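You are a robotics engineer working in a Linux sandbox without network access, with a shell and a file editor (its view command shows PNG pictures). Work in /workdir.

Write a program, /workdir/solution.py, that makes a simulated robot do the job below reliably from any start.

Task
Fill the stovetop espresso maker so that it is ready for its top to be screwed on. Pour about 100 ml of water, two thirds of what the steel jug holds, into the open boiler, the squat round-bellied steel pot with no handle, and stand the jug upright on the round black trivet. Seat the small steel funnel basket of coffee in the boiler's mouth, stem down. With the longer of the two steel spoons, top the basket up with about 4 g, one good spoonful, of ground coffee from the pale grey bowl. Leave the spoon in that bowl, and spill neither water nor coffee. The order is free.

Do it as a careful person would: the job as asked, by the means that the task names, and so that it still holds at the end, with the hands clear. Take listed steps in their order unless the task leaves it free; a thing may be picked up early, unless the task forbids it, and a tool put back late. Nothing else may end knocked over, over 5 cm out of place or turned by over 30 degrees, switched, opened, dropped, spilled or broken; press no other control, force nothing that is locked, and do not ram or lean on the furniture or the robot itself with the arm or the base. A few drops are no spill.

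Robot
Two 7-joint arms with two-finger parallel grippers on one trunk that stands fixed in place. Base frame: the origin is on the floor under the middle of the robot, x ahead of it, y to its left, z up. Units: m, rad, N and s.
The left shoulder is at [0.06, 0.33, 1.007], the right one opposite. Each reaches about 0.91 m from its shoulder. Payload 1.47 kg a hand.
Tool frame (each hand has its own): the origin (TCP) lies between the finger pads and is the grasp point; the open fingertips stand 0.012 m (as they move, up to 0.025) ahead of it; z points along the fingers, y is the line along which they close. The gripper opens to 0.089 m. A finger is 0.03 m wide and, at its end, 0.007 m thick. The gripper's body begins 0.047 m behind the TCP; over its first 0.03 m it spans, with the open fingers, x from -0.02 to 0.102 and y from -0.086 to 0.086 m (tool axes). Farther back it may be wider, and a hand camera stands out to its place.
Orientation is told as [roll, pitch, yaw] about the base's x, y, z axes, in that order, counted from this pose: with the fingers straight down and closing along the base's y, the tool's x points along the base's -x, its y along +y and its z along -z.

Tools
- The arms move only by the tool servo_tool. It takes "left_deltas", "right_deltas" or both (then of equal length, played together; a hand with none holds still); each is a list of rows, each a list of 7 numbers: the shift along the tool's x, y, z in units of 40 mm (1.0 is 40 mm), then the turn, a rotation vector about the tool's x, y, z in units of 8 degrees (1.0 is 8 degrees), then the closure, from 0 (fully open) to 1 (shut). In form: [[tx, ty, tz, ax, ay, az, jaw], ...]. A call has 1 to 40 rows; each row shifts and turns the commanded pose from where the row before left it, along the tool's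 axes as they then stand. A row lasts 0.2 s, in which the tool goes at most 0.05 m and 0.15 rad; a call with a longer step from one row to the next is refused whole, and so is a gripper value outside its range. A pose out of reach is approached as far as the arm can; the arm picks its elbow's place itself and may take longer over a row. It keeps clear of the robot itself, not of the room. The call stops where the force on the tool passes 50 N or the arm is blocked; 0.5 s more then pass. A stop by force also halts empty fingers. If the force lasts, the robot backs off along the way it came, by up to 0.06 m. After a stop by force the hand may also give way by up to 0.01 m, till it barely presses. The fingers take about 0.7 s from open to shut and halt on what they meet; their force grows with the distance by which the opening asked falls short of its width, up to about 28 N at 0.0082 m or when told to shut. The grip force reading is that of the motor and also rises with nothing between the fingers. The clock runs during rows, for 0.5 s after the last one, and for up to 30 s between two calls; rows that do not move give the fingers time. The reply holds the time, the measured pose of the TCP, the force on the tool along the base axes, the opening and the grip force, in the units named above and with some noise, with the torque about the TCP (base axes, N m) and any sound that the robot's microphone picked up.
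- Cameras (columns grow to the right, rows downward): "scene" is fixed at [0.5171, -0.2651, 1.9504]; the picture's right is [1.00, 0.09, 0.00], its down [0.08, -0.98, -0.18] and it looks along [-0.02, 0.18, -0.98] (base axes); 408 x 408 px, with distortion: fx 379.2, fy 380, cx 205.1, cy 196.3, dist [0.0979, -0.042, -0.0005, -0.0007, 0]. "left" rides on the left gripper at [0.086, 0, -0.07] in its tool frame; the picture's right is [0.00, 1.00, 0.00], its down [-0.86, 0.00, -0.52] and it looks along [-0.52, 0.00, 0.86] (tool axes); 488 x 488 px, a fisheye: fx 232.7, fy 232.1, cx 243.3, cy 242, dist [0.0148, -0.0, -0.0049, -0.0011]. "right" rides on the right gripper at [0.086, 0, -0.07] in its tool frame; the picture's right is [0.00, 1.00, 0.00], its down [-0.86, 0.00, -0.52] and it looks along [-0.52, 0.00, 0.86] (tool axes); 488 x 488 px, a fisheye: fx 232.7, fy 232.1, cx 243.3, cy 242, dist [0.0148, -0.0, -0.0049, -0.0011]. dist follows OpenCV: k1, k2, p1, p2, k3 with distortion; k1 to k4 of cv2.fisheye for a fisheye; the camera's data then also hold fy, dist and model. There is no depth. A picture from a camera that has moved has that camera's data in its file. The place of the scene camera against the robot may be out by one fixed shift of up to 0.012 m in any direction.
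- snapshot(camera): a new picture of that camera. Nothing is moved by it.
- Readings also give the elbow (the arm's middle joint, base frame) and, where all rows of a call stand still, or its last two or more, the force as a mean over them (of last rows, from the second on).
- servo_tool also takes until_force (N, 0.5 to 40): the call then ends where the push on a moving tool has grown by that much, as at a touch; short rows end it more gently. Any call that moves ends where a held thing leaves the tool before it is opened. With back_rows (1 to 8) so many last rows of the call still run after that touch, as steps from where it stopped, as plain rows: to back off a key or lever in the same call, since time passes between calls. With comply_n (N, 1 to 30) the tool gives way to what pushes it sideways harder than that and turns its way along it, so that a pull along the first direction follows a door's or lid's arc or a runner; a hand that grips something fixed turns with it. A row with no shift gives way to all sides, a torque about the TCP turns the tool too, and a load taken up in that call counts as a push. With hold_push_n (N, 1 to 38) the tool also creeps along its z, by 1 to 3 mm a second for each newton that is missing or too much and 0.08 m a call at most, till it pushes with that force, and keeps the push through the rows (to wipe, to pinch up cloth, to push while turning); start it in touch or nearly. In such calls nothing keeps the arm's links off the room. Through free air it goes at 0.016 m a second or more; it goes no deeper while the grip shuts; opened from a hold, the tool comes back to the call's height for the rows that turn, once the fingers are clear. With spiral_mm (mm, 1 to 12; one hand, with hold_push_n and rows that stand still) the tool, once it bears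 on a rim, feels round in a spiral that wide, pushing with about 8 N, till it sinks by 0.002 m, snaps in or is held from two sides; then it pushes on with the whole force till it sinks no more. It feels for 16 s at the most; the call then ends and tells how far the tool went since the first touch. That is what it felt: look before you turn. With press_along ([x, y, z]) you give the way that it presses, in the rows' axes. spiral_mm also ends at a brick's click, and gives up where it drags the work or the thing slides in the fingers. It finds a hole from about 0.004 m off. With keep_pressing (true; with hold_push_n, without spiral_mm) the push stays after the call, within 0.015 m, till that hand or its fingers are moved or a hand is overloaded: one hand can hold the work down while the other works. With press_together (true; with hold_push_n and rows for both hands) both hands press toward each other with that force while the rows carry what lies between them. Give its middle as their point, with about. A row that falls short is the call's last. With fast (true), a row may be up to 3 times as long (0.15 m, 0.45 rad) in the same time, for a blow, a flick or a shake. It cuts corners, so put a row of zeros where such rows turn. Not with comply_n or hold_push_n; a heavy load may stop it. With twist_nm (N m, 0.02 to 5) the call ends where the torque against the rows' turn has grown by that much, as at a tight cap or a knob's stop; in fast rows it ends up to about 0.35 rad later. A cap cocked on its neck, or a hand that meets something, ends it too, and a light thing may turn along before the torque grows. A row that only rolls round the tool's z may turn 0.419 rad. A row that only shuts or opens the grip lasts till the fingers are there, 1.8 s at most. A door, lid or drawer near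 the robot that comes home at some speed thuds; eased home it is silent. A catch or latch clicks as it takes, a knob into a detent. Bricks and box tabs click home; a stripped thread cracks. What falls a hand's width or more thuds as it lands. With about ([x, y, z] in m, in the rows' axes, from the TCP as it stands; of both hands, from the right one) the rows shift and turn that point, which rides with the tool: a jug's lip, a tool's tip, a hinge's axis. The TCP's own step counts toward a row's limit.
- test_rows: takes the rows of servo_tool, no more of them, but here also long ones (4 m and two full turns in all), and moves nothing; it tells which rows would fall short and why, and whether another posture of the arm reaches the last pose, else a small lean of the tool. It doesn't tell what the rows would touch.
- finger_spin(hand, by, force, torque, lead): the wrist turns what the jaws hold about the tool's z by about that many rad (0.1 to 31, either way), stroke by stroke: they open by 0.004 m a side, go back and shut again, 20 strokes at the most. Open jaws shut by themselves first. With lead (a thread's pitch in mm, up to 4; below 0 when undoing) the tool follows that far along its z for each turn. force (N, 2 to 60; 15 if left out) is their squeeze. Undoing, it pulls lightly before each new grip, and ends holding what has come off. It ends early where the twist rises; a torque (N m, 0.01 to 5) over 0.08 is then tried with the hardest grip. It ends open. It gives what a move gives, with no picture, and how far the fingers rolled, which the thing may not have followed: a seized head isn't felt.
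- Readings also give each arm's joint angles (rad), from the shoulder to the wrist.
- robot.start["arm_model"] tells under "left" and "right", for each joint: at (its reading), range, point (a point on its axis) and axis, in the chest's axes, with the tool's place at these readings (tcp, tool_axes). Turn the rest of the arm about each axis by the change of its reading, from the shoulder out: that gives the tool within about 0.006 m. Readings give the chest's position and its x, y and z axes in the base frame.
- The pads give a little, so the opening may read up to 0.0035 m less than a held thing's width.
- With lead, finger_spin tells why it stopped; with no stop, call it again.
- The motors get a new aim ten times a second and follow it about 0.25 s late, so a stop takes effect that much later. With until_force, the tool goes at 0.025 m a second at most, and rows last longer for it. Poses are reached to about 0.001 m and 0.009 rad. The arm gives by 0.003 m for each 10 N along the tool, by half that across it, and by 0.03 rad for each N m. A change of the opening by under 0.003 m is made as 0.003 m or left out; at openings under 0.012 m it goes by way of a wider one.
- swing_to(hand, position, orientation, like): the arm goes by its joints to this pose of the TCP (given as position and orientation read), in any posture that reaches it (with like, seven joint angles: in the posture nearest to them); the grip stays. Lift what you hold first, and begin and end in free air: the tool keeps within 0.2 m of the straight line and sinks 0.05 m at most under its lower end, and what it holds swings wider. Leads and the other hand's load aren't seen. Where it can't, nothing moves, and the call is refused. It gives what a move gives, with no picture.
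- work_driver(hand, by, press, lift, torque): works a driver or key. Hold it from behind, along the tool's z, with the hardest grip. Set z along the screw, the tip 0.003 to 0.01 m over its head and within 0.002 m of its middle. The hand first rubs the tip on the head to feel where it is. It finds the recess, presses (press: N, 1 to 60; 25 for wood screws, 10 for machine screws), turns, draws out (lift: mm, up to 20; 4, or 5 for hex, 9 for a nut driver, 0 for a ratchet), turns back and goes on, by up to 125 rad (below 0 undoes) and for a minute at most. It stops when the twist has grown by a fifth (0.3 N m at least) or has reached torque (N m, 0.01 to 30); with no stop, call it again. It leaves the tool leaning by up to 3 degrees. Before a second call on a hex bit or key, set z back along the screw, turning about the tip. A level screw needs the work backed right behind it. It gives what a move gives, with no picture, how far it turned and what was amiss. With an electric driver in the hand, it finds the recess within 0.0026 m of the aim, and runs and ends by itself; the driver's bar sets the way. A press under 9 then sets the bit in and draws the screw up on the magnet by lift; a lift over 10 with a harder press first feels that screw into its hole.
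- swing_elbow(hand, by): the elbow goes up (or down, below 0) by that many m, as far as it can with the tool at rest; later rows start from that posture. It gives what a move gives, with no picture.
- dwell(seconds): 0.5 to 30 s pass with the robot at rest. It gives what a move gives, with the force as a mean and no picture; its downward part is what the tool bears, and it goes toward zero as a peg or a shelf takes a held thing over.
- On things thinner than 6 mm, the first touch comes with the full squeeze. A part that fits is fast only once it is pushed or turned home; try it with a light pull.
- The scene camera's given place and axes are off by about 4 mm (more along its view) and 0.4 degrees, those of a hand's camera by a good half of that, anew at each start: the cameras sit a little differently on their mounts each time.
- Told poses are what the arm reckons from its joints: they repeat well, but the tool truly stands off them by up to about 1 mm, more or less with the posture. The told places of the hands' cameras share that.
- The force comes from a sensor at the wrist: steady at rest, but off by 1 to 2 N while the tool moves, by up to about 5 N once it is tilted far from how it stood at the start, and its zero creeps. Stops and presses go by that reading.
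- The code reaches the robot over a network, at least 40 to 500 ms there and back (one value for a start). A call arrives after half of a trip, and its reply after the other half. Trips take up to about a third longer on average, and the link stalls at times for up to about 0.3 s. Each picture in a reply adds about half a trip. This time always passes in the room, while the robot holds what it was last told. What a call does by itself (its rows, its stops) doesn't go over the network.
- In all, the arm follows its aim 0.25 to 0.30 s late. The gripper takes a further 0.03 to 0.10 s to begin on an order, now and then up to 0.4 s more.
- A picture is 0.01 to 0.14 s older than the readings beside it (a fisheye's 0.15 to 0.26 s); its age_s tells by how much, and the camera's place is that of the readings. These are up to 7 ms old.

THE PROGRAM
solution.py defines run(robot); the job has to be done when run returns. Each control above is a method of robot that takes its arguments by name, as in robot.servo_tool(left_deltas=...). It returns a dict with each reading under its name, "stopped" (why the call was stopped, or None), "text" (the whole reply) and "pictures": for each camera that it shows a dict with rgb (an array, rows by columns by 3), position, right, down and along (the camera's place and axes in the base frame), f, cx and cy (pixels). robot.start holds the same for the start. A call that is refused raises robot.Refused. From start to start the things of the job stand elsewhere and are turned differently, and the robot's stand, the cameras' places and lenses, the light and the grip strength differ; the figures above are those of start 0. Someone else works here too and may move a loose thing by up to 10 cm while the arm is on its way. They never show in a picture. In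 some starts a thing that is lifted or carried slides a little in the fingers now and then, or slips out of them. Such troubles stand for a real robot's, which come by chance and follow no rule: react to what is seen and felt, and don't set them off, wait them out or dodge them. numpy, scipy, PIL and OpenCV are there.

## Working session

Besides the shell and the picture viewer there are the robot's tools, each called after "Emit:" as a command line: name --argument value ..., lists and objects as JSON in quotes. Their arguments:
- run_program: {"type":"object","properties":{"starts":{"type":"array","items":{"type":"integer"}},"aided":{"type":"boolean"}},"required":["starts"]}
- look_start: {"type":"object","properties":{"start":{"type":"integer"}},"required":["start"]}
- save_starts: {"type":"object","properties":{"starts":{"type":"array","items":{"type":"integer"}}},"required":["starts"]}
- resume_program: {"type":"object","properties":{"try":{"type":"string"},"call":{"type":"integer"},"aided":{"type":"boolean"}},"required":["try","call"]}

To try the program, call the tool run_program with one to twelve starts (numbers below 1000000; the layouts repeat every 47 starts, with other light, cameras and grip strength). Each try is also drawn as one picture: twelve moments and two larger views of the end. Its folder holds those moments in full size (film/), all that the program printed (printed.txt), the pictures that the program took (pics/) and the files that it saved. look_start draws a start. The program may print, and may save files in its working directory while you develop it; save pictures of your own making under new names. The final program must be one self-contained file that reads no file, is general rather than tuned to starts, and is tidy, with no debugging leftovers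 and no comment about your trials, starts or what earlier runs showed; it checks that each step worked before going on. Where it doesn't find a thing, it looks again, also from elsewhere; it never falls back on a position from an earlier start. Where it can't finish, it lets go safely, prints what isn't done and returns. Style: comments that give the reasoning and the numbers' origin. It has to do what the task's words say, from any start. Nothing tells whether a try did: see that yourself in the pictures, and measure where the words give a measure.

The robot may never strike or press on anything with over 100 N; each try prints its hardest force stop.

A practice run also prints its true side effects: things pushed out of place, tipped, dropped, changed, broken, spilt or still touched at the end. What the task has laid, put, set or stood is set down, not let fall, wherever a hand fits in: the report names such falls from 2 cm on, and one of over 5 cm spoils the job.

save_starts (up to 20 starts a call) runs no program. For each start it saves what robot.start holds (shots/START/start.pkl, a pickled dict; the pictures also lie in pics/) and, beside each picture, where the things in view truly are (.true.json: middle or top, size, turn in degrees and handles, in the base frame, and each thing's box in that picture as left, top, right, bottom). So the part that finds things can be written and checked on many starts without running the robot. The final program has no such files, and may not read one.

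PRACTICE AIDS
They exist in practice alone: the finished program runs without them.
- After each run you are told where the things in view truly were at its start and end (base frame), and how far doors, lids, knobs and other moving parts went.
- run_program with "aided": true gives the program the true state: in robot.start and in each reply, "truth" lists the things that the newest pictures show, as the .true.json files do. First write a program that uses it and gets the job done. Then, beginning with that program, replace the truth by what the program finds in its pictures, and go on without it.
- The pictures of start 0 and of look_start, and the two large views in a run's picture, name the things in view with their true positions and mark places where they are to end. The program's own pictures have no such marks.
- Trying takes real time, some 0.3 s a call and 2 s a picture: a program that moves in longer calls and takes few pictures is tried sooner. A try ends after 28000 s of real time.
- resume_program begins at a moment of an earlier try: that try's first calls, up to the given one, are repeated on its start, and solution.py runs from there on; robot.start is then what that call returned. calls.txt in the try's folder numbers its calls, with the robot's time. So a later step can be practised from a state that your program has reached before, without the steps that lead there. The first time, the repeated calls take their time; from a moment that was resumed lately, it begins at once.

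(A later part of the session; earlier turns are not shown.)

```bash
cd /workdir; ls -la tmp/fs*.pkl; cat /tmp/bash_jobs.1000/941e69adaa39/rc 2>/dev/null; tail -5 /tmp/bash_jobs.1000/941e69adaa39/stdout; cat tmp/fs.py; cat tmp/rp.py; wc -l src/*
```

```text
-rw-r--r-- 1 agent agent 67919 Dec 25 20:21 tmp/fs0.pkl
-rw-r--r-- 1 agent agent 66876 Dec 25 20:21 tmp/fs1.pkl
2
import pickle,glob,sys,json,numpy as np
from PIL import Image
exec(''.join(open(f'src/{f}.py').read() for f in('a_head','b_see')))
def surveys(d):
    L=pickle.load(open(d+'/log.pkl','rb')); st=L[0]['start']
    T=[e for e in L if e['tag'].endswith('tour')]
    M={c:mount_error([st['pictures'][c]]+[e['pic'] for e in T if e['cam']==c][:3]) for c in('left','right')}
    out=[];cur=[]
    for e in T:
        cur.append(e)
        if 'found' in e:
            if 'spoon' in e['found']: out.append(([View(x['pic'],M[x['cam']]) for x in cur],e['truth']))
            cur=[]
    return out
def stats(views,frame,name):
    pl=frame[:3,3]; vs=sorted((v for v in views if v.shows(v.pixels(pl))),key=lambda v:-v.fineness(pl))[:5]
    rows=[]
    for v in vs:
        a,sa=v.support(frame[None],OUTLINE[name][0],0.001); b,sb=v.support(frame[None],OUTLINE[name][1],0.001)
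        rows.append((v.fineness(pl),a[0],sa[0],b[0],sb[0]))
    return rows
def scan(views,truth_xy,others):
    res=[]
    for name,h in(('spoon',RIM['spoon']),('upturned spoon',UPTURNED_RIM)):
        taken=[]
        for k in range(3):
            free=lambda p:0.25<p[0]<0.97 and abs(p[1])<0.55 and all(np.linalg.norm(o-p[:2])>0.055 for o in others+taken)
            f,s=locate(views,name,pose((-5,0,h)) @ pose((5.6,0,0)),0.5,free,0)
            if f is None: break
            seeing=sorted((v for v in views if v.shows(v.pixels(f[:3,3]))),key=lambda v:-v.fineness(f[:3,3]))[:5]
            f2,s2=fit(seeing,name,f,(0.001,0.001,0,8*DEG,0,1*DEG),count=60)
            res.append(dict(name=name,xy=f[:2,3],yaw=bearing_of(f[:,0]),score=s,miss=np.linalg.norm(f[:2,3]-truth_xy),rows=stats(views,f2,name))); taken.append(f[:2,3])
    return res
if __name__=='__main__':
    k=int(sys.argv[1]); ds=sorted(glob.glob('runs/06[679]_*')+glob.glob('runs/07[12]_*'))[k::2]; R=[]
    for d in ds:
        try: S=surveys(d)
        except Exception as e: print(d,e); continue
        for views,T in S:
            t=T['spoon']; xy=np.array(t['centre'][:2])+0.065*heading(t['yaw']*DEG)[:2]
            others=[np.array(T[n].get('top',T[n].get('centre'))[:2]) for n in('cereal bowl','moka pot','steel milk jug','coffee funnel basket') if n in T]
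            R.append((d,t,scan(views,xy,others)))
        pickle.dump(R,open(f'tmp/fs{k}.pkl','wb'))
import json,glob,sys,numpy as np,cv2
from PIL import Image
exec(''.join(open(f'src/{f}.py').read() for f in('a_head','b_see','c_arm','d_job')))
np.set_printoptions(precision=3,suppress=True)
def pic(d,n):
    j=json.load(open(f'{d}/pics/{n}.json')); j['rgb']=np.array(Image.open(f'{d}/pics/{n}.png').convert('RGB')); return j
d='runs/073_start159'
names=sorted((f.split('/')[-1][:-4] for f in glob.glob(d+'/pics/*.png')),key=lambda s:int(s.split('_')[0]))
print(names[:12])
M={'left':mount_error([pic(d,n) for n in('000_left','005_left','009_left','012_left')]),'right':mount_error([pic(d,n) for n in('000_right','018_right','022_right','025_right')])}
V=lambda n:View(pic(d,n),M[n.split('_')[1]])
things={'boiler':pose((.55,.06,.981)),'bowl':pose((.741,.239,.972)),'jug':pose((.697,-.383,1.038)),'trivet':pose((.697,-.382,.928))}
free=lambda p:0.25<p[0]<0.97 and abs(p[1])<0.55 and all(np.linalg.norm(t[:2,3]-p[:2])>0.055 for n,t in things.items() if n!='trivet')
true=pose(np.array((.541,.327,.924))+0.065*heading(87*DEG),turn(Z,87*DEG))
i=names.index('239_left')
for k in range(4):
    vs=[V(n) for n in names[i+6*k:i+6*k+6]]
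    for nm,h in(('spoon',RIM['spoon']),('upturned spoon',UPTURNED_RIM)):
        f,s=locate(vs,nm,pose((.6,.34,h)),0.5,free,0); print(k,nm,f[:3,3],round(bearing_of(f[:,0])/DEG),round(s,2), 'at truth',round(fit(vs[:3],nm,at_height(true,h),(.003,.003,0,8*DEG,0,3*DEG))[1],2))
ims=[pic(d,n)['rgb'] for n in names[i-3:i+3]]
cv2.imwrite('tmp/a.png',np.vstack([np.hstack(ims[:3]),np.hstack(ims[3:])])[...,::-1])
  112 src/a_head.py
  271 src/b_see.py
  176 src/c_arm.py
 1001 src/d_job.py
 1560 total
```

```bash
cd /workdir; cat src/a_head.py; cat src/b_see.py
```

```text
"""Fill a stovetop espresso maker: water, funnel basket, one spoonful of coffee.

The hand cameras find every thing by its known outline. Each move is chosen from
several candidates, tried first on a model of the arm. Units: m, rad, N, s.
"""
from collections import namedtuple

import cv2
import numpy as np
from scipy.ndimage import map_coordinates
from scipy.optimize import least_squares
from scipy.spatial.transform import Rotation

DEG = np.pi / 180
X, Y, Z = np.eye(3)

# Heights above the floor and sizes of the things, measured on this kitchen.
COUNTER = 0.910
HOB = 0.912
# A thing's frame lies in the middle of its rim. The jug's x points to its handle; the
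# spoon's rim is the edge of its head, and its x points to the tip.
RIM = {'bowl': 0.972, 'basket': 0.972, 'trivet': 0.928, 'jug': 1.020, 'boiler': 0.979, 'spoon': 0.926}
HEADED = ('jug', 'spoon', 'upturned spoon')     # the others are round
UPTURNED_RIM = 0.913        # of a spoon that has fallen on its face
JUG_HEIGHT = RIM['jug'] - COUNTER
SEATED_RIM = 0.981          # of the basket, when its flange lies on the boiler

# Each thing as upright cylinders to keep clear of: offset along its x, radius, top over its rim.
BULK = {
    'jug': [(0, 0.046, 0), (0.062, 0.022, -0.01)],
    'boiler': [(0, 0.036, 0.002), (0, 0.052, -0.024)],
    'basket': [(0, 0.035, 0)],
    'bowl': [(0, 0.066, 0)],
    'trivet': [(0, 0.096, 0)],
    'spoon': [(offset, 0.025, 0.004) for offset in (0, -0.045, -0.09, -0.135)],
}


class Setback(Exception):
    """A step did not go as it should; it may be tried again."""


# ---------------------------------------------------------------- poses (4 x 4)

def turn(axis, angle):
    return Rotation.from_rotvec(axis * angle).as_matrix()


def heading(bearing):
    return np.array([np.cos(bearing), np.sin(bearing), 0])


def bearing_of(vector):
    return np.arctan2(vector[1], vector[0])


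def wrap(angle):
    return (angle + np.pi) % (2 * np.pi) - np.pi


def pose(position, axes=np.eye(3)):
    result = np.eye(4)
    result[:3, :3], result[:3, 3] = axes, position
    return result


def shifted(frame, shift):
    return pose(frame[:3, 3] + shift, frame[:3, :3])


def tilt_of(frame):
    return np.arccos(np.clip(frame[2, 2], -1, 1))


def at_height(frame, height):
    return shifted(frame, Z * (height - frame[2, 3]))


def hand(bearing, lean=0.0):
    """Axes of a hand that points down, with its camera toward `bearing` and its fingertips leant that way."""
    return turn(Z, bearing) @ turn(Y, -lean) @ np.diag([1.0, -1.0, -1.0])


def levelled(axes):
    """The nearest axes with which the fingers point along the horizontal."""
    return turn(np.cross(Z, heading(bearing_of(axes[:, 2]))), np.arcsin(axes[2, 2])) @ axes


def blend(first, second, share):
    """The poses `share` of the way between two stacks of poses."""
    between = Rotation.from_matrix(first[..., :3, :3].swapaxes(-1, -2) @ second[..., :3, :3])
    result = first + (second - first) * share
    result[..., :3, :3] = first[..., :3, :3] @ Rotation.from_rotvec(between.as_rotvec() * share).as_matrix()
    return result


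def apart(first, second):
    """Distance and angle between poses."""
    cosine = ((first[..., :3, :3] * second[..., :3, :3]).sum((-1, -2)) - 1) / 2
    return np.linalg.norm(first[..., :3, 3] - second[..., :3, 3], axis=-1), np.arccos(np.clip(cosine, -1, 1))


def ways(start, end):
    """Two routes from pose to pose, turning about the vertical either way round.

    The last joint cannot make a full turn, so often only one of them works.
    """
    angle = wrap(bearing_of(end[:3, 1]) - bearing_of(start[:3, 1]))
    untwisted = pose(end[:3, 3], turn(Z, -angle) @ end[:3, :3])
    steps = [(share, blend(start, untwisted, share)) for share in (0.25, 0.5, 0.75, 1.0)]
    return [[pose(step[:3, 3], turn(Z, whole * share) @ step[:3, :3]) for share, step in steps]
            for whole in (angle, angle - np.copysign(2 * np.pi, angle))]


# ---------------------------------------------------------------- seeing

def ring(radius):
    return radius * np.array([heading(angle) for angle in np.linspace(0, 2 * np.pi, 49)])


def mirrored(line):
    return [line, line * (1, -1, 1)]


def dense(line, count):
    """A line through these points (x, y, z in mm), evenly divided."""
    line = np.array(line) / 1000
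    length = np.r_[0, np.cumsum(np.linalg.norm(np.diff(line, axis=0), axis=1))]
    return np.stack([np.interp(np.linspace(0, length[-1], count), length, axis) for axis in line.T], 1)


def teardrop():
    """The jug's rim: a circle drawn out into the spout, opposite the handle."""
    angles = np.linspace(-180, 180, 61)
    radii = 0.0341 + 0.0085 * np.exp(-(angles / 19) ** 2)
    return -radii[:, None] * np.array([heading(angle * DEG) for angle in angles])


# Edges that show from any side, in each thing's own frame: first those in the plane of its rim, then the rest.
OUTLINE = {
    'jug': ([teardrop()],
            mirrored(dense([(41, 7.7, -15), (52, 7.7, -12.6), (63.5, 7.7, -15), (73, 7.7, -22.5), (78, 7.7, -33),
                            (79, 7.7, -45)], 11))),
    'boiler': ([ring(0.0333)], []),
    'basket': ([ring(0.0291)], []),
    'bowl': ([ring(0.064)], []),
    'trivet': ([ring(0.090)], []),
    'spoon': (mirrored(dense([(29.5, 0, 0), (29, 6.3, 0), (25.2, 10.3, 0), (18.2, 14.8, 0), (8, 18.8, 0), (-2, 20.1, 0),
                              (-10, 19.6, 0), (-15, 18, 0), (-20.5, 14.6, 0), (-25.3, 10.3, 0), (-31, 3.8, 0)], 25)),
              mirrored(dense([(-34, 3, 3), (-42, 3, 4), (-65, 3.6, 0.5), (-95, 5, -5), (-135, 6.2, -11.5),
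                              (-157, 6, -12.5)], 25))),
}
# On its face, the spoon rests on its tip and the arch of its neck, which lifts the handle by 3 degrees.
OUTLINE['upturned spoon'] = tuple([line * (1, 1, -1) @ turn(Y, 3 * DEG).T for line in lines]
                                  for lines in OUTLINE['spoon'])
# The agreement that counts as a find. Speckles and other things' edges reach about 0.3.
SURE = 0.36


def edge_field(rgb, blur):
    """For each pixel, how clearly an edge runs through it and which way: cosine and sine of twice its angle.

    Polished steel may be lighter or darker than what lies behind it, so the sense of an edge is
    left out, and its strength is taken against its surroundings.
    """
    image = cv2.GaussianBlur(rgb.astype(np.float32), (0, 0), 0.6 * blur)
    across, down = cv2.Scharr(image, -1, 1, 0) / 32, cv2.Scharr(image, -1, 0, 1) / 32
    parts = np.stack([down ** 2 - across ** 2, -2 * across * down, across ** 2 + down ** 2], -1).mean(2)
    parts = cv2.GaussianBlur(parts, (0, 0), 0.8 * blur)
    # A slope of one grey level per blur is grain.
    floor = cv2.GaussianBlur(parts[..., 2], (0, 0), 3 * blur) + blur ** -2
    return parts[..., :2] / (parts[..., 2] + floor)[..., None]


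class View:
    """A camera's picture, with its place corrected by the measured `mount` error."""

    def __init__(self, picture, mount=None):
        mount = np.zeros(6) if mount is None else mount
        self.picture = picture
        self.rgb = np.ascontiguousarray(picture['rgb'])
        axes = Rotation.from_matrix([picture['right'], picture['down'], picture['along']]).as_matrix()
        self.position = np.array(picture['position']) + mount[:3] @ axes
        self.axes = Rotation.from_rotvec(mount[3:]).as_matrix() @ axes
        self.focal = np.array([picture['f'], picture['fy']])
        self.centre = np.array([picture['cx'], picture['cy']])
        self.fisheye = len(picture['dist']) == 4
        self.lens = np.r_[np.array(picture['dist'])[3::-1] if self.fisheye else picture['dist'][1::-1], 1]
        self.fields = {}

    def pixels(self, points):
        """Where points appear in the picture."""
        seen = (points - self.position) @ self.axes.T
        across = np.hypot(seen[..., 0], seen[..., 1]) + 1e-9
        out = np.arctan2(across, seen[..., 2]) if self.fisheye else across / seen[..., 2]
        return seen[..., :2] * (out * np.polyval(self.lens, out ** 2) / across)[..., None] * self.focal + self.centre

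    def shows(self, pixels):
        """Whether pixels lie in the picture and, for a hand's camera, in its round image and above the palm."""
        inside = (np.minimum(pixels, len(self.rgb) - 1 - pixels) > 2).all(-1)
        if self.fisheye:
            off = (pixels - self.centre) / self.focal
            inside &= (np.hypot(off[..., 0], off[..., 1]) < 1.12) & (off[..., 1] < 0.6)
        return inside

    def sample(self, points):
        """The colours at a grid of points."""
        return cv2.remap(self.rgb, self.pixels(points).astype(np.float32), None, cv2.INTER_CUBIC)

    def fineness(self, point):
        """Pixels to the metre at a point."""
        return self.focal[0] / np.linalg.norm(point - self.position, axis=-1)

    def support(self, frames, lines, blur):
        """For each pose of an outline: how far the edges agree with it, and how much of it is in view."""
        level = max(0, round(2 * np.log2(blur * self.fineness(frames[0, :3, 3]))))
        if level not in self.fields:
            self.fields[level] = edge_field(self.rgb, 2 ** (level / 2))
        drawn = [self.pixels(line @ frames[:, :3, :3].swapaxes(1, 2) + frames[:, None, :3, 3]) for line in lines]
        middles = np.concatenate([line[:, 1:] + line[:, :-1] for line in drawn], 1) / 2
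        steps = np.concatenate([np.diff(line, axis=1) for line in drawn], 1) @ (1, 1j)
        field = map_coordinates(self.fields[level] @ (1, -1j), (middles[..., 1], middles[..., 0]), order=1)
        shown = self.shows(middles)
        return ((field * steps ** 2).real / np.abs(steps) ** 2 * shown).mean(1), shown.mean(1)

    def colours(self, frame, radius):
        """The colours on a circle in a frame's x-y plane, as far as it is in view."""
        points = ring(radius) @ frame[:3, :3].T + frame[:3, 3]
        return self.sample(points[None])[0, self.shows(self.pixels(points))].astype(float)


def sheet(frame, reach, step):
    """A square grid of points in a frame's x-y plane; columns go along x, rows along y."""
    ticks = np.arange(-round(reach / step), round(reach / step) + 1) * step
    return frame[:3, 3] + ticks[None, :, None] * frame[:3, 0] + ticks[:, None, None] * frame[:3, 1]


def is_coffee(colours):
    """Ground coffee is the only thing here with half as much red again as green, in any light."""
    return (colours[..., 0] > 1.3 * colours[..., 1] + 3) & (colours[..., 0] > 1.6 * colours[..., 2])


def coffee_share(view, frame):
    """How much of a patch round a frame, half as wide as the spoon's head, shows coffee."""
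    return is_coffee(view.sample(sheet(frame, 0.009, 0.001)).astype(float)).mean()


def agreement(views, name, frames, blur):
    """How well each pose of a thing fits the views: 0 for chance, about 0.5 for a clear outline."""
    total = weight = 0
    for view in views:
        support, shown = view.support(frames, sum(OUTLINE[name], []), blur)
        worth = view.fineness(frames[0, :3, 3])
        total, weight = total + worth * support, weight + worth * shown
    # An outline that is mostly out of view proves little.
    return total / np.maximum(weight, 0.6 * max(view.fineness(frames[0, :3, 3]) for view in views))


def fit(views, name, guess, spread, pivot=None, count=400):
    """The pose near a guess that fits the views best, and its agreement.

    `spread` tells how far the thing may have shifted along and turned about the axes of `pivot`.
    A cloud of poses is drawn, and drawn again round its best, on ever sharper edges.
    """
    pivot = guess if pivot is None else pivot
    spread, chance = np.array(spread), np.random.default_rng(0)
    best = np.zeros((1, 6))
    for share, blur in ((1, 3), (0.4, 2), (0.2, 1.4), (0.12, 1), (0.08, 1), (0.05, 1), (0.03, 1), (0.015, 1)):
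        tries = np.vstack([best, best[chance.integers(len(best), size=count)] + share * chance.normal(size=(count, 6))])
        motions = np.tile(np.eye(4), (len(tries), 1, 1))
        motions[:, :3, 3] = tries[:, :3] * spread[:3]
        motions[:, :3, :3] = Rotation.from_rotvec(tries[:, 3:] * spread[3:]).as_matrix()
        frames = pivot @ motions @ np.linalg.solve(pivot, guess)
        scores = agreement(views, name, frames, blur / 1000)
        # Where the edges leave a choice, the smaller change is the likelier.
        order = np.argsort(0.003 * (tries ** 2 * (spread > 0)).sum(1) - scores)
        best = tries[order[:12]]
    return frames[order[0]], scores[order[0]]


def candidates(views, name, middle, reach):
    """The places within reach of `middle`, at its height, whose edges look most like a thing's rim."""
    step = 0.0015
    points = sheet(pose(middle), reach + 0.05, step)
    total, weight = 0, 0
    for view in views:
        # Near views from above count most.
        nearness, height = view.fineness(points) / view.focal[0], view.position[2] - middle[2]
        worth = view.shows(view.pixels(points)) * nearness ** 3 * height ** 2
        total, weight = total + worth * (edge_field(view.sample(points), 1.2) @ (1, 1j)), weight + worth
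    field = total / (weight + 1e-6)
    scores = np.zeros(field.shape)
    for bearing in range(0, 360, 10) if name in HEADED else [0]:
        stamp = np.zeros((131, 131), complex)
        for line in OUTLINE[name][0]:
            line = dense(line * 1000, 200) @ turn(Z, bearing * DEG).T @ (1, 1j, 0) / step
            cells, along = np.round(line[1:] + 65 + 65j), np.diff(line) / np.abs(np.diff(line))
            np.add.at(stamp, (cells.imag.astype(int), cells.real.astype(int)), along ** 2)
        scores = np.maximum(scores, sum(cv2.filter2D(part(field), -1, part(stamp), borderType=cv2.BORDER_CONSTANT)
                                        for part in (np.real, np.imag)))
    peaks = (scores == cv2.dilate(scores, np.ones((9, 9)))) & (np.abs(points - middle).max(-1) <= reach)
    return points[peaks][np.argsort(-scores[peaks])]


def has_its_colours(views, name, frame):
    """Tells apart rings of like size: the basket from the boiler, the trivet from the rings on the hob."""
    def colours(radius):
        return np.vstack([view.colours(frame, radius) for view in views] + [np.zeros((1, 3))])

    if name == 'trivet':
        return np.percentile(colours(0.105), 70) > 1.5 * np.percentile(colours(0.086), 40) + 20
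    if name == 'bowl':
        return is_coffee(colours(0.035)).mean() > 0.3
    return 'spoon' in name or (is_coffee(colours(0.014)).mean() > 0.4) == (name == 'basket')


def locate(views, name, guess, reach, free, trust):
    """A thing's best pose at the height of a guess, within reach of it and on a place that is `free`.

    Returns the pose and its agreement. A fit at the guess itself gets `trust` on top.
    """
    def seeing(frame):
        place = frame[:3, 3]
        showing = [view for view in views if view.shows(view.pixels(place))]
        return sorted(showing, key=lambda view: -view.fineness(place))[:5]

    def plausible(frame):
        return seeing(frame) and has_its_colours(seeing(frame), name, frame)

    def best_turned(frame):
        frames = np.array([pose(frame[:3, 3], turn(Z, bearing * DEG)) for bearing in range(0, 360, 3)])
        best = agreement(seeing(frame), name, frames, 0.0025).argmax()
        return fit(seeing(frame), name, frames[best], spread, count=30)

    # A spoon may lie rolled to one side by some 15 degrees.
    spread = (0.002, 0.002, 0, 8 * DEG * ('spoon' in name), 0, 3 * DEG * (name in HEADED))
    places = [pose(place) for place in candidates(views, name, guess[:3, 3], reach) if free(place)]
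    if name in HEADED:
        # The rim alone says less about these, so more places are tried with the whole outline.
        turned = [best_turned(frame) for frame in places[:14] if plausible(frame)]
        places = [frame for frame, _ in sorted(turned, key=lambda pair: -pair[1])]
    found = [(None, 0)]
    for frame in filter(plausible, [guess] + places[:5]):
        fitted, score = fit(seeing(frame), name, frame, spread, count=120)
        found.append((pose(fitted[:3, 3], turn(Z, bearing_of(fitted[:, 0]))), score + trust * (frame is guess)))
    return max(found, key=lambda pair: pair[1])


def mount_error(pictures):
    """How a hand camera really sits: the shift and turn that make its views of the counter agree."""
    views = [View(picture) for picture in pictures]
    step, reach = 0.001, 0.25
    marks = []
    for view in views:
        centre = np.r_[view.position[:2], COUNTER]
        flat = cv2.cvtColor(view.sample(sheet(pose(centre), reach, step)), cv2.COLOR_RGB2GRAY)
        spots, looks = cv2.SIFT_create(1500, contrastThreshold=0.02).detectAndCompute(flat, None)
        # OpenCV's SIFT reports its spots a quarter of a pixel too far along both axes.
        points = np.array([centre + np.r_[(np.array(spot.pt) - 0.25) * step - reach, 0] for spot in spots])
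        marks.append((points, looks / np.linalg.norm(looks, axis=1, keepdims=True)))
    pairs = []
    for i, (points, looks) in enumerate(marks):
        for j, (others, other_looks) in enumerate(marks[:i]):
            likeness = looks @ other_looks.T * (np.linalg.norm(points[:, None] - others, axis=2) < 0.02)
            best = likeness.argmax(1)
            sure = (likeness.max(1) > 0.94) & (likeness.argmax(0)[best] == np.arange(len(best)))
            pairs.append([(k, (spots - views[k].position) @ views[k].axes.T)
                          for k, spots in ((i, points[sure]), (j, others[best[sure]]))])

    def misses(mount):
        def landing(index, rays):
            view = View(pictures[index], mount)
            rays = rays @ view.axes
            return view.position[:2] + rays[:, :2] * (COUNTER - view.position[2]) / rays[:, 2:]
        return np.concatenate([(landing(*first) - landing(*second)).ravel() for first, second in pairs])

    def costs(mount):
        # Misses count less beyond 0.5 mm (speckles off the counter's plane, wrong pairs);
        # the error itself is expected to be some 2 mm and 4 mrad.
        miss = misses(mount) / 0.0005
        return np.r_[miss / (1 + miss ** 2) ** 0.25, mount[:3] / 0.002, mount[3:] / 0.004]

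    return least_squares(costs, np.zeros(6), x_scale=1e-3).x
```

```bash
cd /workdir; cat src/c_arm.py; sed -n 1,330p src/d_job.py
```

```text
# ---------------------------------------------------------------- the arms

class Arm:
    """One arm: its newest readings, a model of its joints, and smooth moves."""

    def __init__(self, robot, side):
        self.robot, self.side, self.reply = robot, side, robot.start
        self.outward = 1 if side == 'left' else -1
        self.jaw = 0.0
        self.mount = None   # how its camera is off, once measured
        model = robot.start['arm_model'][side]
        chest, axes = np.array(robot.start['chest position']), np.array(robot.start['chest axes'])
        self.rest = np.array(model['at'])
        self.low, self.high = np.array(model['range']).T
        self.points = chest + np.array(model['point']) @ axes
        self.axes = np.array(model['axis']) @ axes
        self.axes /= np.linalg.norm(self.axes, axis=1, keepdims=True)
        self.crosses = [np.cross(np.eye(3), axis) for axis in self.axes]
        self.tool = pose(chest + np.array(model['tcp']) @ axes,
                         Rotation.from_matrix((np.array(model['tool_axes']) @ axes).T).as_matrix())
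        self.shoulder = self.points[0]

    def read(self, name):
        return np.array(self.reply[f'{self.side}_{name}'], float)

    @property
    def now(self):
        axes = Rotation.from_euler('xyz', self.read('orientation')).as_matrix() @ hand(np.pi)
        return pose(self.read('position'), axes)

    @property
    def gap(self):
        return float(self.read('finger_gap'))

    def away(self, point):
        """The bearing from the shoulder to a point."""
        return bearing_of(point[:2] - self.shoulder[:2])

    # ---- the model; all of it takes stacks of joint angles

    def chain(self, angles):
        """The tool's pose, and each joint's place and axis."""
        count = len(angles)
        spin, shift = np.tile(np.eye(3), (count, 1, 1)), np.zeros((count, 3))
        points, axes = np.empty((2, count, 7, 3))
        for i, cross in enumerate(self.crosses):
            change = (angles[:, i] - self.rest[i])[:, None, None]
            points[:, i], axes[:, i] = spin @ self.points[i] + shift, spin @ self.axes[i]
            spin = spin @ (np.eye(3) + np.sin(change) * cross + (1 - np.cos(change)) * (cross @ cross))
            shift = points[:, i] - spin @ self.points[i]
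        moved = np.tile(np.eye(4), (count, 1, 1))
        moved[:, :3, :3], moved[:, :3, 3] = spin, shift
        return moved @ self.tool, points, axes

    def follow(self, angles, goals, rounds):
        """Go to the goals with the least motion of the joints, as the robot's servo does."""
        for _ in range(rounds):
            tools, points, axes = self.chain(angles)
            twist = Rotation.from_matrix(goals[:, :3, :3] @ tools[:, :3, :3].swapaxes(1, 2)).as_rotvec()
            error = np.hstack([goals[:, :3, 3] - tools[:, :3, 3], twist])
            rates = np.concatenate([np.cross(axes, tools[:, None, :3, 3] - points), axes], 2)
            step = (rates @ np.linalg.solve(rates.swapaxes(1, 2) @ rates + 1e-4 * np.eye(6), error[..., None]))[..., 0]
            angles = angles + step / np.maximum(1, np.abs(step).max(1, keepdims=True) / 0.5)
        return angles

    def postures(self, goals):
        """Five postures for each goal, with the elbow up and more or less to one side."""
        sense = np.sign(self.axes[0, 2])
        seeds = [[sense * self.away(goal[:3, 3]) - swivel, 0.4, swivel, 1.4, 0, 1.3,
                  -sense * wrap(bearing_of(goal[:3, 1]) + np.pi / 2 - self.away(goal[:3, 3]))]
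                 for goal in goals for swivel in (0, -0.5, 0.5, -1.1, 1.1)]
        return wrap(self.follow(np.array(seeds), np.repeat(goals, 5, 0), 14))

    def balls(self, angles, gap, load=()):
        """The hand, its load and the forearm as spheres (x, y, z, radius), fingertips first."""
        tools, points, _ = self.chain(angles)
        fingers = [(0, side * y, z, radius) for y, z, radius in (
            (gap / 2 + 0.004, 0.005, 0.016), (gap / 2 + 0.016, -0.025, 0.02),
            (gap / 4 + 0.043, -0.06, 0.021), (0.025, -0.068, 0.022)) for side in (1, -1)]
        body = [(0, 0, -0.112, 0.058), (0, 0, -0.19, 0.05), (0.086, 0, -0.082, 0.027)]
        held = np.array(fingers + body + list(load))
        links = [points[:, 3] + (points[:, 4] - points[:, 3]) * share for share in (0, 0.35, 0.7, 1)]
        centres = np.concatenate([held[:, :3] @ tools[:, :3, :3].swapaxes(1, 2) + tools[:, None, :3, 3],
                                  np.stack(links, 1)], 1)
        radii = np.tile(np.r_[held[:, 3], [0.07] * 4], (len(angles), 1))
        return np.concatenate([centres, radii[..., None]], 2)

    def bulk(self, load):
        """The whole arm as it stands now, as spheres. The robot keeps the other wrist 0.23 from the shoulder."""
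        angles = self.read('joint angles')[None]
        elbow = self.chain(angles)[1][0, 3]
        return np.vstack([self.balls(angles, self.gap, load)[0],
                          [*self.shoulder, 0.14], [*(self.shoulder + elbow) / 2, 0.11]])

    # ---- real moves

    def rows(self, route):
        """The servo's rows from each pose of a route to the next."""
        steps = np.linalg.solve(route[:-1], route[1:])
        turns = Rotation.from_matrix(steps[:, :3, :3]).as_rotvec()
        return np.column_stack([steps[:, :3, 3] / 0.04, turns / (8 * DEG), np.full(len(steps), self.jaw)]).tolist()

    def reaches(self, route):
        """Whether the robot agrees that the hand can go through these poses. Nothing moves."""
        reply = self.robot.test_rows(**{f'{self.side}_deltas': self.rows(np.array([self.now, *route]))})
        return 'every row is in reach' in reply

    def move(self, route, speed=0.2, spin=0.6, jaw=None, **stops):
        """Go through these poses, easing in and out. Tells whether the move was stopped."""
        self.jaw = self.jaw if jaw is None else jaw
        route = np.array([self.now, *route])
        distance, angle = apart(route[:-1], route[1:])
        clock = np.r_[0, np.cumsum(np.maximum(distance / speed, angle / spin) + 1e-6)]
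        # A row lasts 0.2 s; the first and last two are shorter steps.
        count = int(np.ceil(clock[-1] / 0.2)) + (2 if clock[-1] > 0.2 else 0)
        pace = np.minimum(np.minimum(np.arange(1, count + 1), np.arange(count, 0, -1)), 3)
        places = np.interp(np.cumsum(pace) / pace.sum() * clock[-1], clock, np.arange(len(route)))
        legs = np.minimum(places.astype(int), len(route) - 2)
        steps = [route[0]] + [blend(route[leg], route[leg + 1], place - leg) for leg, place in zip(legs, places)]
        for batch in np.array_split(self.rows(np.array(steps)), int(np.ceil(count / 40))):
            self.reply = self.robot.servo_tool(**{f'{self.side}_deltas': batch.tolist()}, **stops)
            if self.reply['stopped']:
                return True
        return False

    def go(self, route, **pace):
        """A move through free air, which has to arrive."""
        if self.move(route, **pace):
            raise Setback(f'the {self.side} hand was stopped: {self.reply["stopped"]}')
        distance, angle = apart(self.now, route[-1])
        if distance > 0.008 or angle > 0.05:
            raise Setback(f'the {self.side} hand fell short')

    def feel(self, goal, force, speed=0.012):
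        """Creep toward a goal till the push has grown by `force`. Tells whether it touched."""
        return self.move([goal], speed=speed, until_force=force)

    def grip(self, jaw):
        self.jaw = jaw
        self.reply = self.robot.servo_tool(**{f'{self.side}_deltas': [[0] * 6 + [jaw]]})

    def slide(self, goal):
        """Creep to a goal past things close by. Tells whether it got there; one stop may be a mere jolt."""
        for _ in range(2):
            if not self.feel(goal, 2.5, speed=0.025) or apart(self.now, goal)[0] < 0.004:
                return True
        return False

    def choose(self, purpose, plans):
        """The first of the plans that the robot agrees to, from where the hand is."""
        for plan in plans[:10]:
            if self.reaches(plan.route):
                return plan
        raise Setback(f'the {self.side} arm has no way to {purpose}')

    def swing(self, purpose, plans):
        """Go by the joints to the start of the first plan that the robot will swing to. Returns that plan."""
        for plan in plans[:10]:
            goal = plan.route[0]
            orientation = Rotation.from_matrix(goal[:3, :3] @ hand(np.pi).T).as_euler('xyz')
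            try:
                self.reply = self.robot.swing_to(hand=self.side, position=goal[:3, 3].tolist(),
                                                 orientation=orientation.tolist(), like=plan.angles[0].tolist())
            except self.robot.Refused:
                continue
            if self.reply['stopped']:
                raise Setback(f'the {self.side} arm was stopped: {self.reply["stopped"]}')
            return self.choose(purpose, [plan])
        raise Setback(f'the {self.side} arm has no way to {purpose}')

    def lift_force(self, seconds=0.5):
        """The upward force on the hand at rest."""
        self.reply = self.robot.dwell(seconds=seconds)
        return self.read('mean force')[2]


# ---------------------------------------------------------------- the job

Option = namedtuple('Option', 'cost route note', defaults=[None])
Plan = namedtuple('Plan', 'cost route note angles')
# The way of a `point` of a held thing at a `target`. Each step tells how far that point is along a
# bearing from the target's middle and over its rim, and the degrees that the thing's x dips and rolls.
Path = namedtuple('Path', 'target point steps')
Step = namedtuple('Step', 'along up dip roll', defaults=[0])

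OPEN_GAP = 0.089
# The opening of the shut fingers when they hold each thing.
HELD_GAP = {'jug': (0.070, 0.087), 'basket': (0.055, 0.0682), 'spoon': (0.001, 0.018)}
# How far each thing is apt to slide along the tool's axes and to turn about them; for the spoon, those of its neck.
SLACK = {'jug': (0.012, 0.002, 0.006, 3 * DEG, 6 * DEG, 3 * DEG),
         'basket': (0.003, 0.001, 0.003, 1 * DEG, 5 * DEG, 1 * DEG),
         'spoon': (0.002, 0.001, 0.001, 12 * DEG, 1.5 * DEG, 0)}
# What is carried, as spheres (x, y, z, radius) in its own frame.
LOAD = {
    'jug': [(*(0.028 * heading(angle * DEG))[:2], -0.095, 0.016) for angle in range(0, 360, 60)]
    + [(0, 0, -0.03, 0.045), (0.06, 0, -0.045, 0.03)],
    'basket': [(0, 0, -0.005, 0.035), (0, 0, -0.048, 0.012)],
    'spoon': [(0.012, 0, 0.004, 0.018), (-0.012, 0, 0.004, 0.018), (-0.15, 0, -0.003, 0.012)],
}
# From this height up, a hand's joints may swing it about over everything on the counter.
SAFE_HEIGHT = 1.13

# Where the left hand looks over the counter from (x, y, z, bearing, lean); the right hand mirrors it.
# The views differ in place, bearing and lean, so that they also show how the camera sits.
SURVEY = [(0.42, 0.27, 1.16, -100, 10), (0.54, 0.14, 1.18, -15, 30), (0.37, 0.20, 1.13, 25, 10)]

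# The jug is held from the side with one finger through its handle, whose opening spans 0.945
# to 0.995. Should it slide, it hangs on that finger, 0.02 lower; so it is carried with the
# fingers level and its base 0.045 over the boiler. The finger under the spout needs 0.035 over
# the rim. The spout stays 0.01 short of the middle, as the water leaves it forward.
JUG_GRIP_HEIGHT = 0.969
POURING = Path('boiler', (-0.043, 0, 0), [(0.01, 0.155, 0), (0.01, 0.135, -25), (0.01, 0.11, -50),
                                          (0.01, 0.075, -50), (0.01, 0.035, -62), (0.01, 0.035, -86)])
# The first step is beside the trivet, where hand and jug leave it in view of the scene camera.
STANDING = Path('trivet', (0, 0, -JUG_HEIGHT), [(0.15, 0.095, 0), (0, 0.095, 0), (0, 0.04, 0), (0, 0, 0)])
WATER_ML = 100
JUG_ML = 150    # as 100 ml are two thirds of it
# Degrees of tilt, and the millilitres that stay in this jug at that tilt (measured, good to 3 ml).
TILTS, KEPT_ML = np.array([(62, 190), (66, 150), (70, 114), (74, 83), (78, 59), (81, 45), (83.5, 35), (86, 26)]).T
NEWTON_PER_ML = 0.00981
# During a pour, the force sensor's zero creeps by up to the weight of this much water.
CREEP_ML = 30

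# The basket is held from the side with the fingers' upper edge 0.007 under its rim. Should it slip,
# its flange lands on them. This is the hand's pose in the basket's frame, turned so that the first
# step of the path leaves the boiler in view beside the basket.
BASKET_GRIP = pose(-0.007 * Z, hand(50 * DEG, 78 * DEG)) @ pose((-0.015, 0, -0.008))
LODGING = Path('boiler', (0, 0, 0), [(-0.13, 0.085, 0), (0, 0.085, 0), (0, 0.052, 0)])
FLANGE_RADIUS = 0.034
# How far the fingertips are ahead of the TCP when they hold the flange.
FLANGE_TIPS = 0.0185

# The spoon is pinched by its neck. There it arches highest over the hob and is nearly square;
# further back it is flat and rolls over between the pads.
SPOON_GRIP_BACK = 0.060
# The neck there, in the spoon's frame. It rises toward the head.
NECK = pose((-SPOON_GRIP_BACK, 0, 0.001), turn(Y, -7.5 * DEG))
SPOON_JAW = 0.7
# The coffee lies 0.02 under the bowl's rim. The head goes in steeply, flattens as it goes on, and rises level.
SCOOPING = Path('bowl', (0, 0, 0), [(0, 0.048, 0), (-0.012, 0.018, 40), (-0.004, -0.0155, 40), (0.011, -0.0235, 28),
                                    (0.017, -0.0135, 15), (0.016, 0.013, 0), (0.005, 0.038, 0)])
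# Coffee starts to slide off the tip at about 30 degrees. The last of it needs 75, which a roll
# gives with far less reach than a steeper dip. From the first step, head and basket are seen apart.
TIPPING = Path('boiler', (0.029, 0, 0), [(-0.1, 0.04, 0), (0.016, 0.035, 0), (0.016, 0.02, 0), (0.010, 0.008, 25),
                                         (0.006, 0.007, 45), (0.008, 0.009, 52, -30), (0.012, 0.011, 55, -85),
                                         (0.012, 0.022, 55, -85)])
# The head on the coffee and the handle on the rim, with most of the weight inside the bowl.
LEAVING = Path('bowl', (0, 0, 0), [(0.01, 0.048, 0), (0.018, 0.013, 20), (0.018, -0.013, 14)])

# A spoonful lies on the front half of the head and covers nearly all of that; empty, none of it looks brown.
HEAPED = 0.45


def ranked(plans):
    return sorted(plans, key=lambda plan: plan.cost)


def least_cost(plans):
    return min((plan.cost for plan in plans), default=np.inf)


def with_sequel(plans, sequels, count=8):
    """Of the best plans, those from whose end the work can go on, with the cost of that added."""
    return ranked(plan._replace(cost=plan.cost + sequel.cost) for plan in plans[:count] for sequel in sequels(plan)[:1])


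def upturned(spoon):
    return spoon[2, 3] < (RIM['spoon'] + UPTURNED_RIM) / 2


def skewed(spoon, degrees):
    """A spoon's frame after a turn about its neck."""
    return spoon @ pose(-SPOON_GRIP_BACK * X, turn(Z, degrees * DEG)) @ pose(SPOON_GRIP_BACK * X)


class Job:
    def __init__(self, robot):
        self.robot = robot
        self.left, self.right = Arm(robot, 'left'), Arm(robot, 'right')
        self.things = {}            # name: frame, for what stands about
        self.holder = None          # the arm that holds something,
        self.held = None            # that thing's name,
        self.in_hand = None         # its frame in the tool's,
        self.origin = None          # and the frame in which it stood
        self.fill = JUG_ML          # millilitres in the jug at first,
        self.kept = JUG_ML          # and those left by the steepest tilt so far
        self.lodged = False         # the basket lies in the boiler's mouth
        self.fit_to_scoop = False   # the spoon was last taken in a grip that can scoop
        self.tipped = False         # the spoon has been tipped over the basket
        self.lost = None            # what has left the fingers, or was not where it should be
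        self.variety = 0.0          # how much chance adds to a plan's cost, so that a new try goes another way
        self.chance = np.random.default_rng(0)

    def other(self, arm):
        return self.left if arm is self.right else self.right

    # ---- planning

    def distances(self, balls, touching):
        """From spheres (x, y, z, radius) to each standing thing that they may not touch."""
        found = []
        for name, thing in self.things.items():
            for offset, radius, top in BULK[name] if name not in touching else []:
                aside = np.linalg.norm(balls[..., :2] - thing[:2, 3] - offset * thing[:2, 0], axis=-1) - radius
                above = balls[..., 2] - thing[2, 3] - top
                outside, inside = np.hypot(aside.clip(0), above.clip(0)), np.maximum(aside, above).clip(None, 0)
                found.append(outside + inside - balls[..., 3])
        return found

    def clearances(self, arm, balls, touching):
        """For an arm's stacks of spheres, the least distance to each obstacle."""
        centres, radii = balls[..., :3], balls[..., 3]
        # Jars and pans stand well behind the things of the job; none of them is higher than 1.15.
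        places = {self.held: self.origin, **self.things}
        back = max([0.7] + [places[name][0, 3] + BULK[name][0][1] for name in BULK if name in places]) + 0.1
        gaps = self.distances(balls, touching) + [np.maximum(back - centres[..., 0], centres[..., 2] - 1.15) - radii]
        # Cups stand to the left of the hob.
        gaps.append(np.max([0.5 - centres[..., 0], 0.57 - centres[..., 1], centres[..., 2] - 0.97], 0) - radii)
        # The fingers may go down to the counter, the rest may not.
        gaps.append(centres[..., 4:, 2] - radii[..., 4:] - HOB)
        other = self.other(arm)
        load = self.load(self.held, self.in_hand) if other is self.holder else []
        gaps.append(np.min([np.linalg.norm(centres - ball[:3], axis=-1) - radii - ball[3] - 0.02
                            for ball in other.bulk(load)], 0))
        return np.stack([gap.min(-1) for gap in gaps], -1)

    @staticmethod
    def load(name, in_hand):
        return [(*(in_hand @ (x, y, z, 1))[:3], radius) for x, y, z, radius in LOAD[name]]

    def plans(self, arm, options, swing=False, start=None, gap=OPEN_GAP, load=(), touching=()):
        """The options that the arm can follow, best first.

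        With `swing` the arm first goes by its joints to the start of a route, in a posture of
        its choice; else it sets out from where it is, or from the joint angles `start`.
        """
        if not options:
            return []
        routes = np.array([option.route for option in options])
        start = arm.read('joint angles') if start is None else start
        if swing:
            angles = arm.postures(routes[:, 0])
            routes = np.repeat(routes, len(angles) // len(options), 0)
            trail = [start + (angles - start) * share for share in np.linspace(0, 1, 6)]
        else:
            angles = np.tile(start, (len(options), 1))
            routes = np.concatenate([arm.chain(angles)[0][:, None], routes], 1)
            trail = [angles]
        first, miss = len(trail) - 1, apart(arm.chain(angles)[0], routes[:, 0])[0]
        for leg in range(routes.shape[1] - 1):
            distance, angle = apart(routes[:, leg], routes[:, leg + 1])
            count = int(max(distance.max() / 0.05, angle.max() / 0.3)) + 1
            for step in range(count):
                goals = blend(routes[:, leg], routes[:, leg + 1], (step + 1) / count)
                angles = arm.follow(angles, goals, 3)
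                distance, angle = apart(arm.chain(angles)[0], goals)
                miss = np.maximum(miss, distance + 0.1 * angle)
                trail.append(angles)
        trail = np.stack(trail, 1)

        def least(margins):
            """Margins are shares of a comfortable one. What is too tight at the start only must not get worse."""
            return margins[:, 1:].min(1) - (margins[:, 0] - 0.05).clip(None, 0)

        # The elbow is straight at 0.4 rad, and the arm gets in its own way with the elbow or
        # the wrist folded beyond about 2.8 rad.
        low, high = arm.low + 0.05, arm.high - 0.05
        low[3], high[3], high[5] = 0.62, 2.75, 2.6
        joints = least(np.minimum(trail - low, high - trail) / 0.35)
        able = np.flatnonzero((miss < 0.002) & (joints.min(1) > 0))
        if not len(able):
            return []
        balls = arm.balls(trail[able].reshape(-1, 7), gap, load)
        room = least(self.clearances(arm, balls, touching).reshape(len(able), trail.shape[1], -1) / 0.03)
        margins = np.hstack([joints[able], room])
        travel = np.abs(np.diff(trail[able], axis=1)).max(2).sum(1)
        # A swivelled shoulder brings the elbow down, so that counts against a route too.
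        costs = ((1 - margins).clip(0) ** 2).sum(1) + 0.05 * travel + 0.1 * np.abs(trail[able, :, 2]).max(1)
        # Near a straight wrist the servo may go either way round, so the model cannot be trusted there.
        costs += 2 * (1 - np.abs(trail[able, first:, 5]).min(1) / 0.45).clip(0) ** 2
        costs += self.chance.uniform(0, self.variety, len(costs))
        found = []
        for index, cost, margin in zip(able, costs, margins.min(1)):
            option = options[index * len(options) // len(routes)]
            if margin > 0:
                found.append(Plan(option.cost + cost, option.route, option.note, trail[index, first:]))
        return ranked(found)

    @staticmethod
    def overhead(arm, frame, height=SAFE_HEIGHT):
        """A pose raised to `height`, and drawn in as far as the arm needs to reach it."""
        raised = at_height(frame, max(height, frame[2, 3]))
        # The wrist lies 0.26 behind the TCP and easily gets 0.66 from the shoulder.
        wrist = raised[:3, 3] - 0.26 * raised[:3, 2] - arm.shoulder
        excess = np.hypot(*wrist[:2]) - np.sqrt(0.66 ** 2 - wrist[2] ** 2)
        return shifted(raised, -max(excess, 0) * heading(bearing_of(wrist)))

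    def poses(self, path, bearing, in_hand=None):
        """The hand's poses for a path."""
        in_hand = self.in_hand if in_hand is None else in_hand
        found = []
        for along, up, dip, roll in (Step(*step) for step in path.steps):
            axes = turn(Z, bearing) @ turn(Y, dip * DEG) @ turn(X, roll * DEG) @ in_hand[:3, :3].T
            if path.point == POURING.point or (path is STANDING and len(found) < 2):
                axes = levelled(axes)
            place = self.things[path.target][:3, 3] + along * heading(bearing) + up * Z
            found.append(pose(place - axes @ (in_hand @ (*path.point, 1))[:3], axes))
        return found

    def deliveries(self, arm, name, in_hand, path, start=None):
        """Plans to lift a held thing, carry it to a path and go through that, from any bearing."""
        start = arm.read('joint angles') if start is None else start
        now = arm.chain(start[None])[0][0]
        facing = bearing_of((now @ in_hand)[:, 0])
        first = self.poses(path, facing, in_hand)[0]
        lifted = self.overhead(arm, pose(now[:3, 3], first[:3, :3]), first[2, 3])
        options = []
        for bearing in np.arange(0, 360, 15) * DEG:
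            poses = self.poses(path, bearing, in_hand)
            options += [Option(0, [lifted, *way, *poses[1:]], bearing) for way in ways(lifted, poses[0])]
        return self.plans(arm, options, start=start, gap=np.mean(HELD_GAP[name]), load=self.load(name, in_hand),
                          touching=[name, path.target])

    # ---- free hands

    def rise(self, arm):
        if arm.now[2, 3] < SAFE_HEIGHT - 0.01:
            arm.go([self.overhead(arm, arm.now, arm.now[2, 3] + 0.06), self.overhead(arm, arm.now)], speed=0.15)
        # Half-shut fingers would be in the camera's way.
        if arm.jaw and arm is not self.holder:
            arm.grip(0.0)

    def park(self, arm):
        """Take an empty hand out to its side, clear of the counter and of the other arm's work."""
        spot = np.array([0.30, 0.48 * arm.outward, 1.22])
        if arm is not self.holder and np.linalg.norm(arm.now[:3, 3] - spot) > 0.02:
            self.rise(arm)
            options = [Option(0, [pose(spot, hand(bearing * DEG))]) for bearing in range(0, 360, 30)]
            arm.swing('park', self.plans(arm, options, swing=True))

    def either_arm(self, purpose, plans):
        """Swing an arm to the start of its best plan, and return both. One that is over the counter tries first."""
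        for arm in sorted((self.left, self.right), key=lambda arm: arm.now[1, 3] * arm.outward):
            self.park(self.other(arm))
            self.rise(arm)
            found = plans(arm)
            if found:
                return arm, arm.swing(purpose, found)
        raise Setback(f'there is no way to {purpose}')

    # ---- looking

    def view(self, arm=None):
        """A new picture from a hand, or else from the scene camera."""
        camera = arm.side if arm else 'scene'
        return View(self.robot.snapshot(camera=camera)['pictures'][camera], arm and arm.mount)

    def tour(self, arm, shift):
        """Views of the whole counter from an empty hand. The first tour also measures how its camera sits."""
        self.park(self.other(arm))
        self.rise(arm)
        pictures = []
        for x, y, z, bearing, lean in SURVEY:
            spot = pose((x + shift, (y - shift) * arm.outward, z), hand(bearing * DEG * arm.outward, lean * DEG))
            plans = self.plans(arm, [Option(0, [spot])], swing=True)
            if plans:
                arm.swing('look round', plans)
                pictures.append(self.view(arm).picture)
        if arm.mount is None:
            arm.mount = mount_error([self.robot.start['pictures'][arm.side]] + pictures)
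        return [View(picture, arm.mount) for picture in pictures]

    def find(self, name, views, guess, reach):
        """A thing's likeliest frame within reach of a guess, and how well it agrees."""
        def free(place):
            near = [other for other, thing in self.things.items() if np.linalg.norm(thing[:2, 3] - place[:2]) < 0.055]
            # The shorter spoon lies with the cups, beyond the left edge of this area.
            return 0.25 < place[0] < 0.97 and abs(place[1]) < 0.55 and set(near) <= {name, 'trivet'}

        shape = name
        if name == 'boiler' and self.lodged:
            shape = 'basket'
        elif name == 'spoon' and upturned(guess):
            shape = 'upturned spoon'
        # A thing is seldom moved, so a fit where it last stood needs less proof.
        return locate(views, shape, guess, reach, free, trust=0.08 * self.known(name))

    def known(self, name):
        return name in self.things and name != self.lost

    def survey(self):
        """Find all that is not in a hand, anywhere on the counter; what is missed is sought from other places."""
        guesses = {name: self.things.get(name, pose((0.6, 0, RIM[name]))) for name in RIM
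                   if name != self.held and not (name == 'basket' and self.lodged)}
        views = []
        # With more views a chance fit gets rarer, so a weaker one will do; a close look tests it before any grip.
        for shift, enough in ((0, SURE), (0.08, SURE - 0.02), (-0.08, SURE - 0.05)):
            for arm in (self.left, self.right):
                views += [self.view(arm)] if arm is self.holder else self.tour(arm, shift)
            for name, guess in list(guesses.items()):
                heights = (RIM[name], UPTURNED_RIM) if name == self.lost == 'spoon' else (guess[2, 3],)
                reach = 0.2 if self.known(name) else 0.5
                fits = [self.find(name, views, at_height(guess, height), reach) for height in heights]
                frame, score = max(fits, key=lambda pair: pair[1])
```

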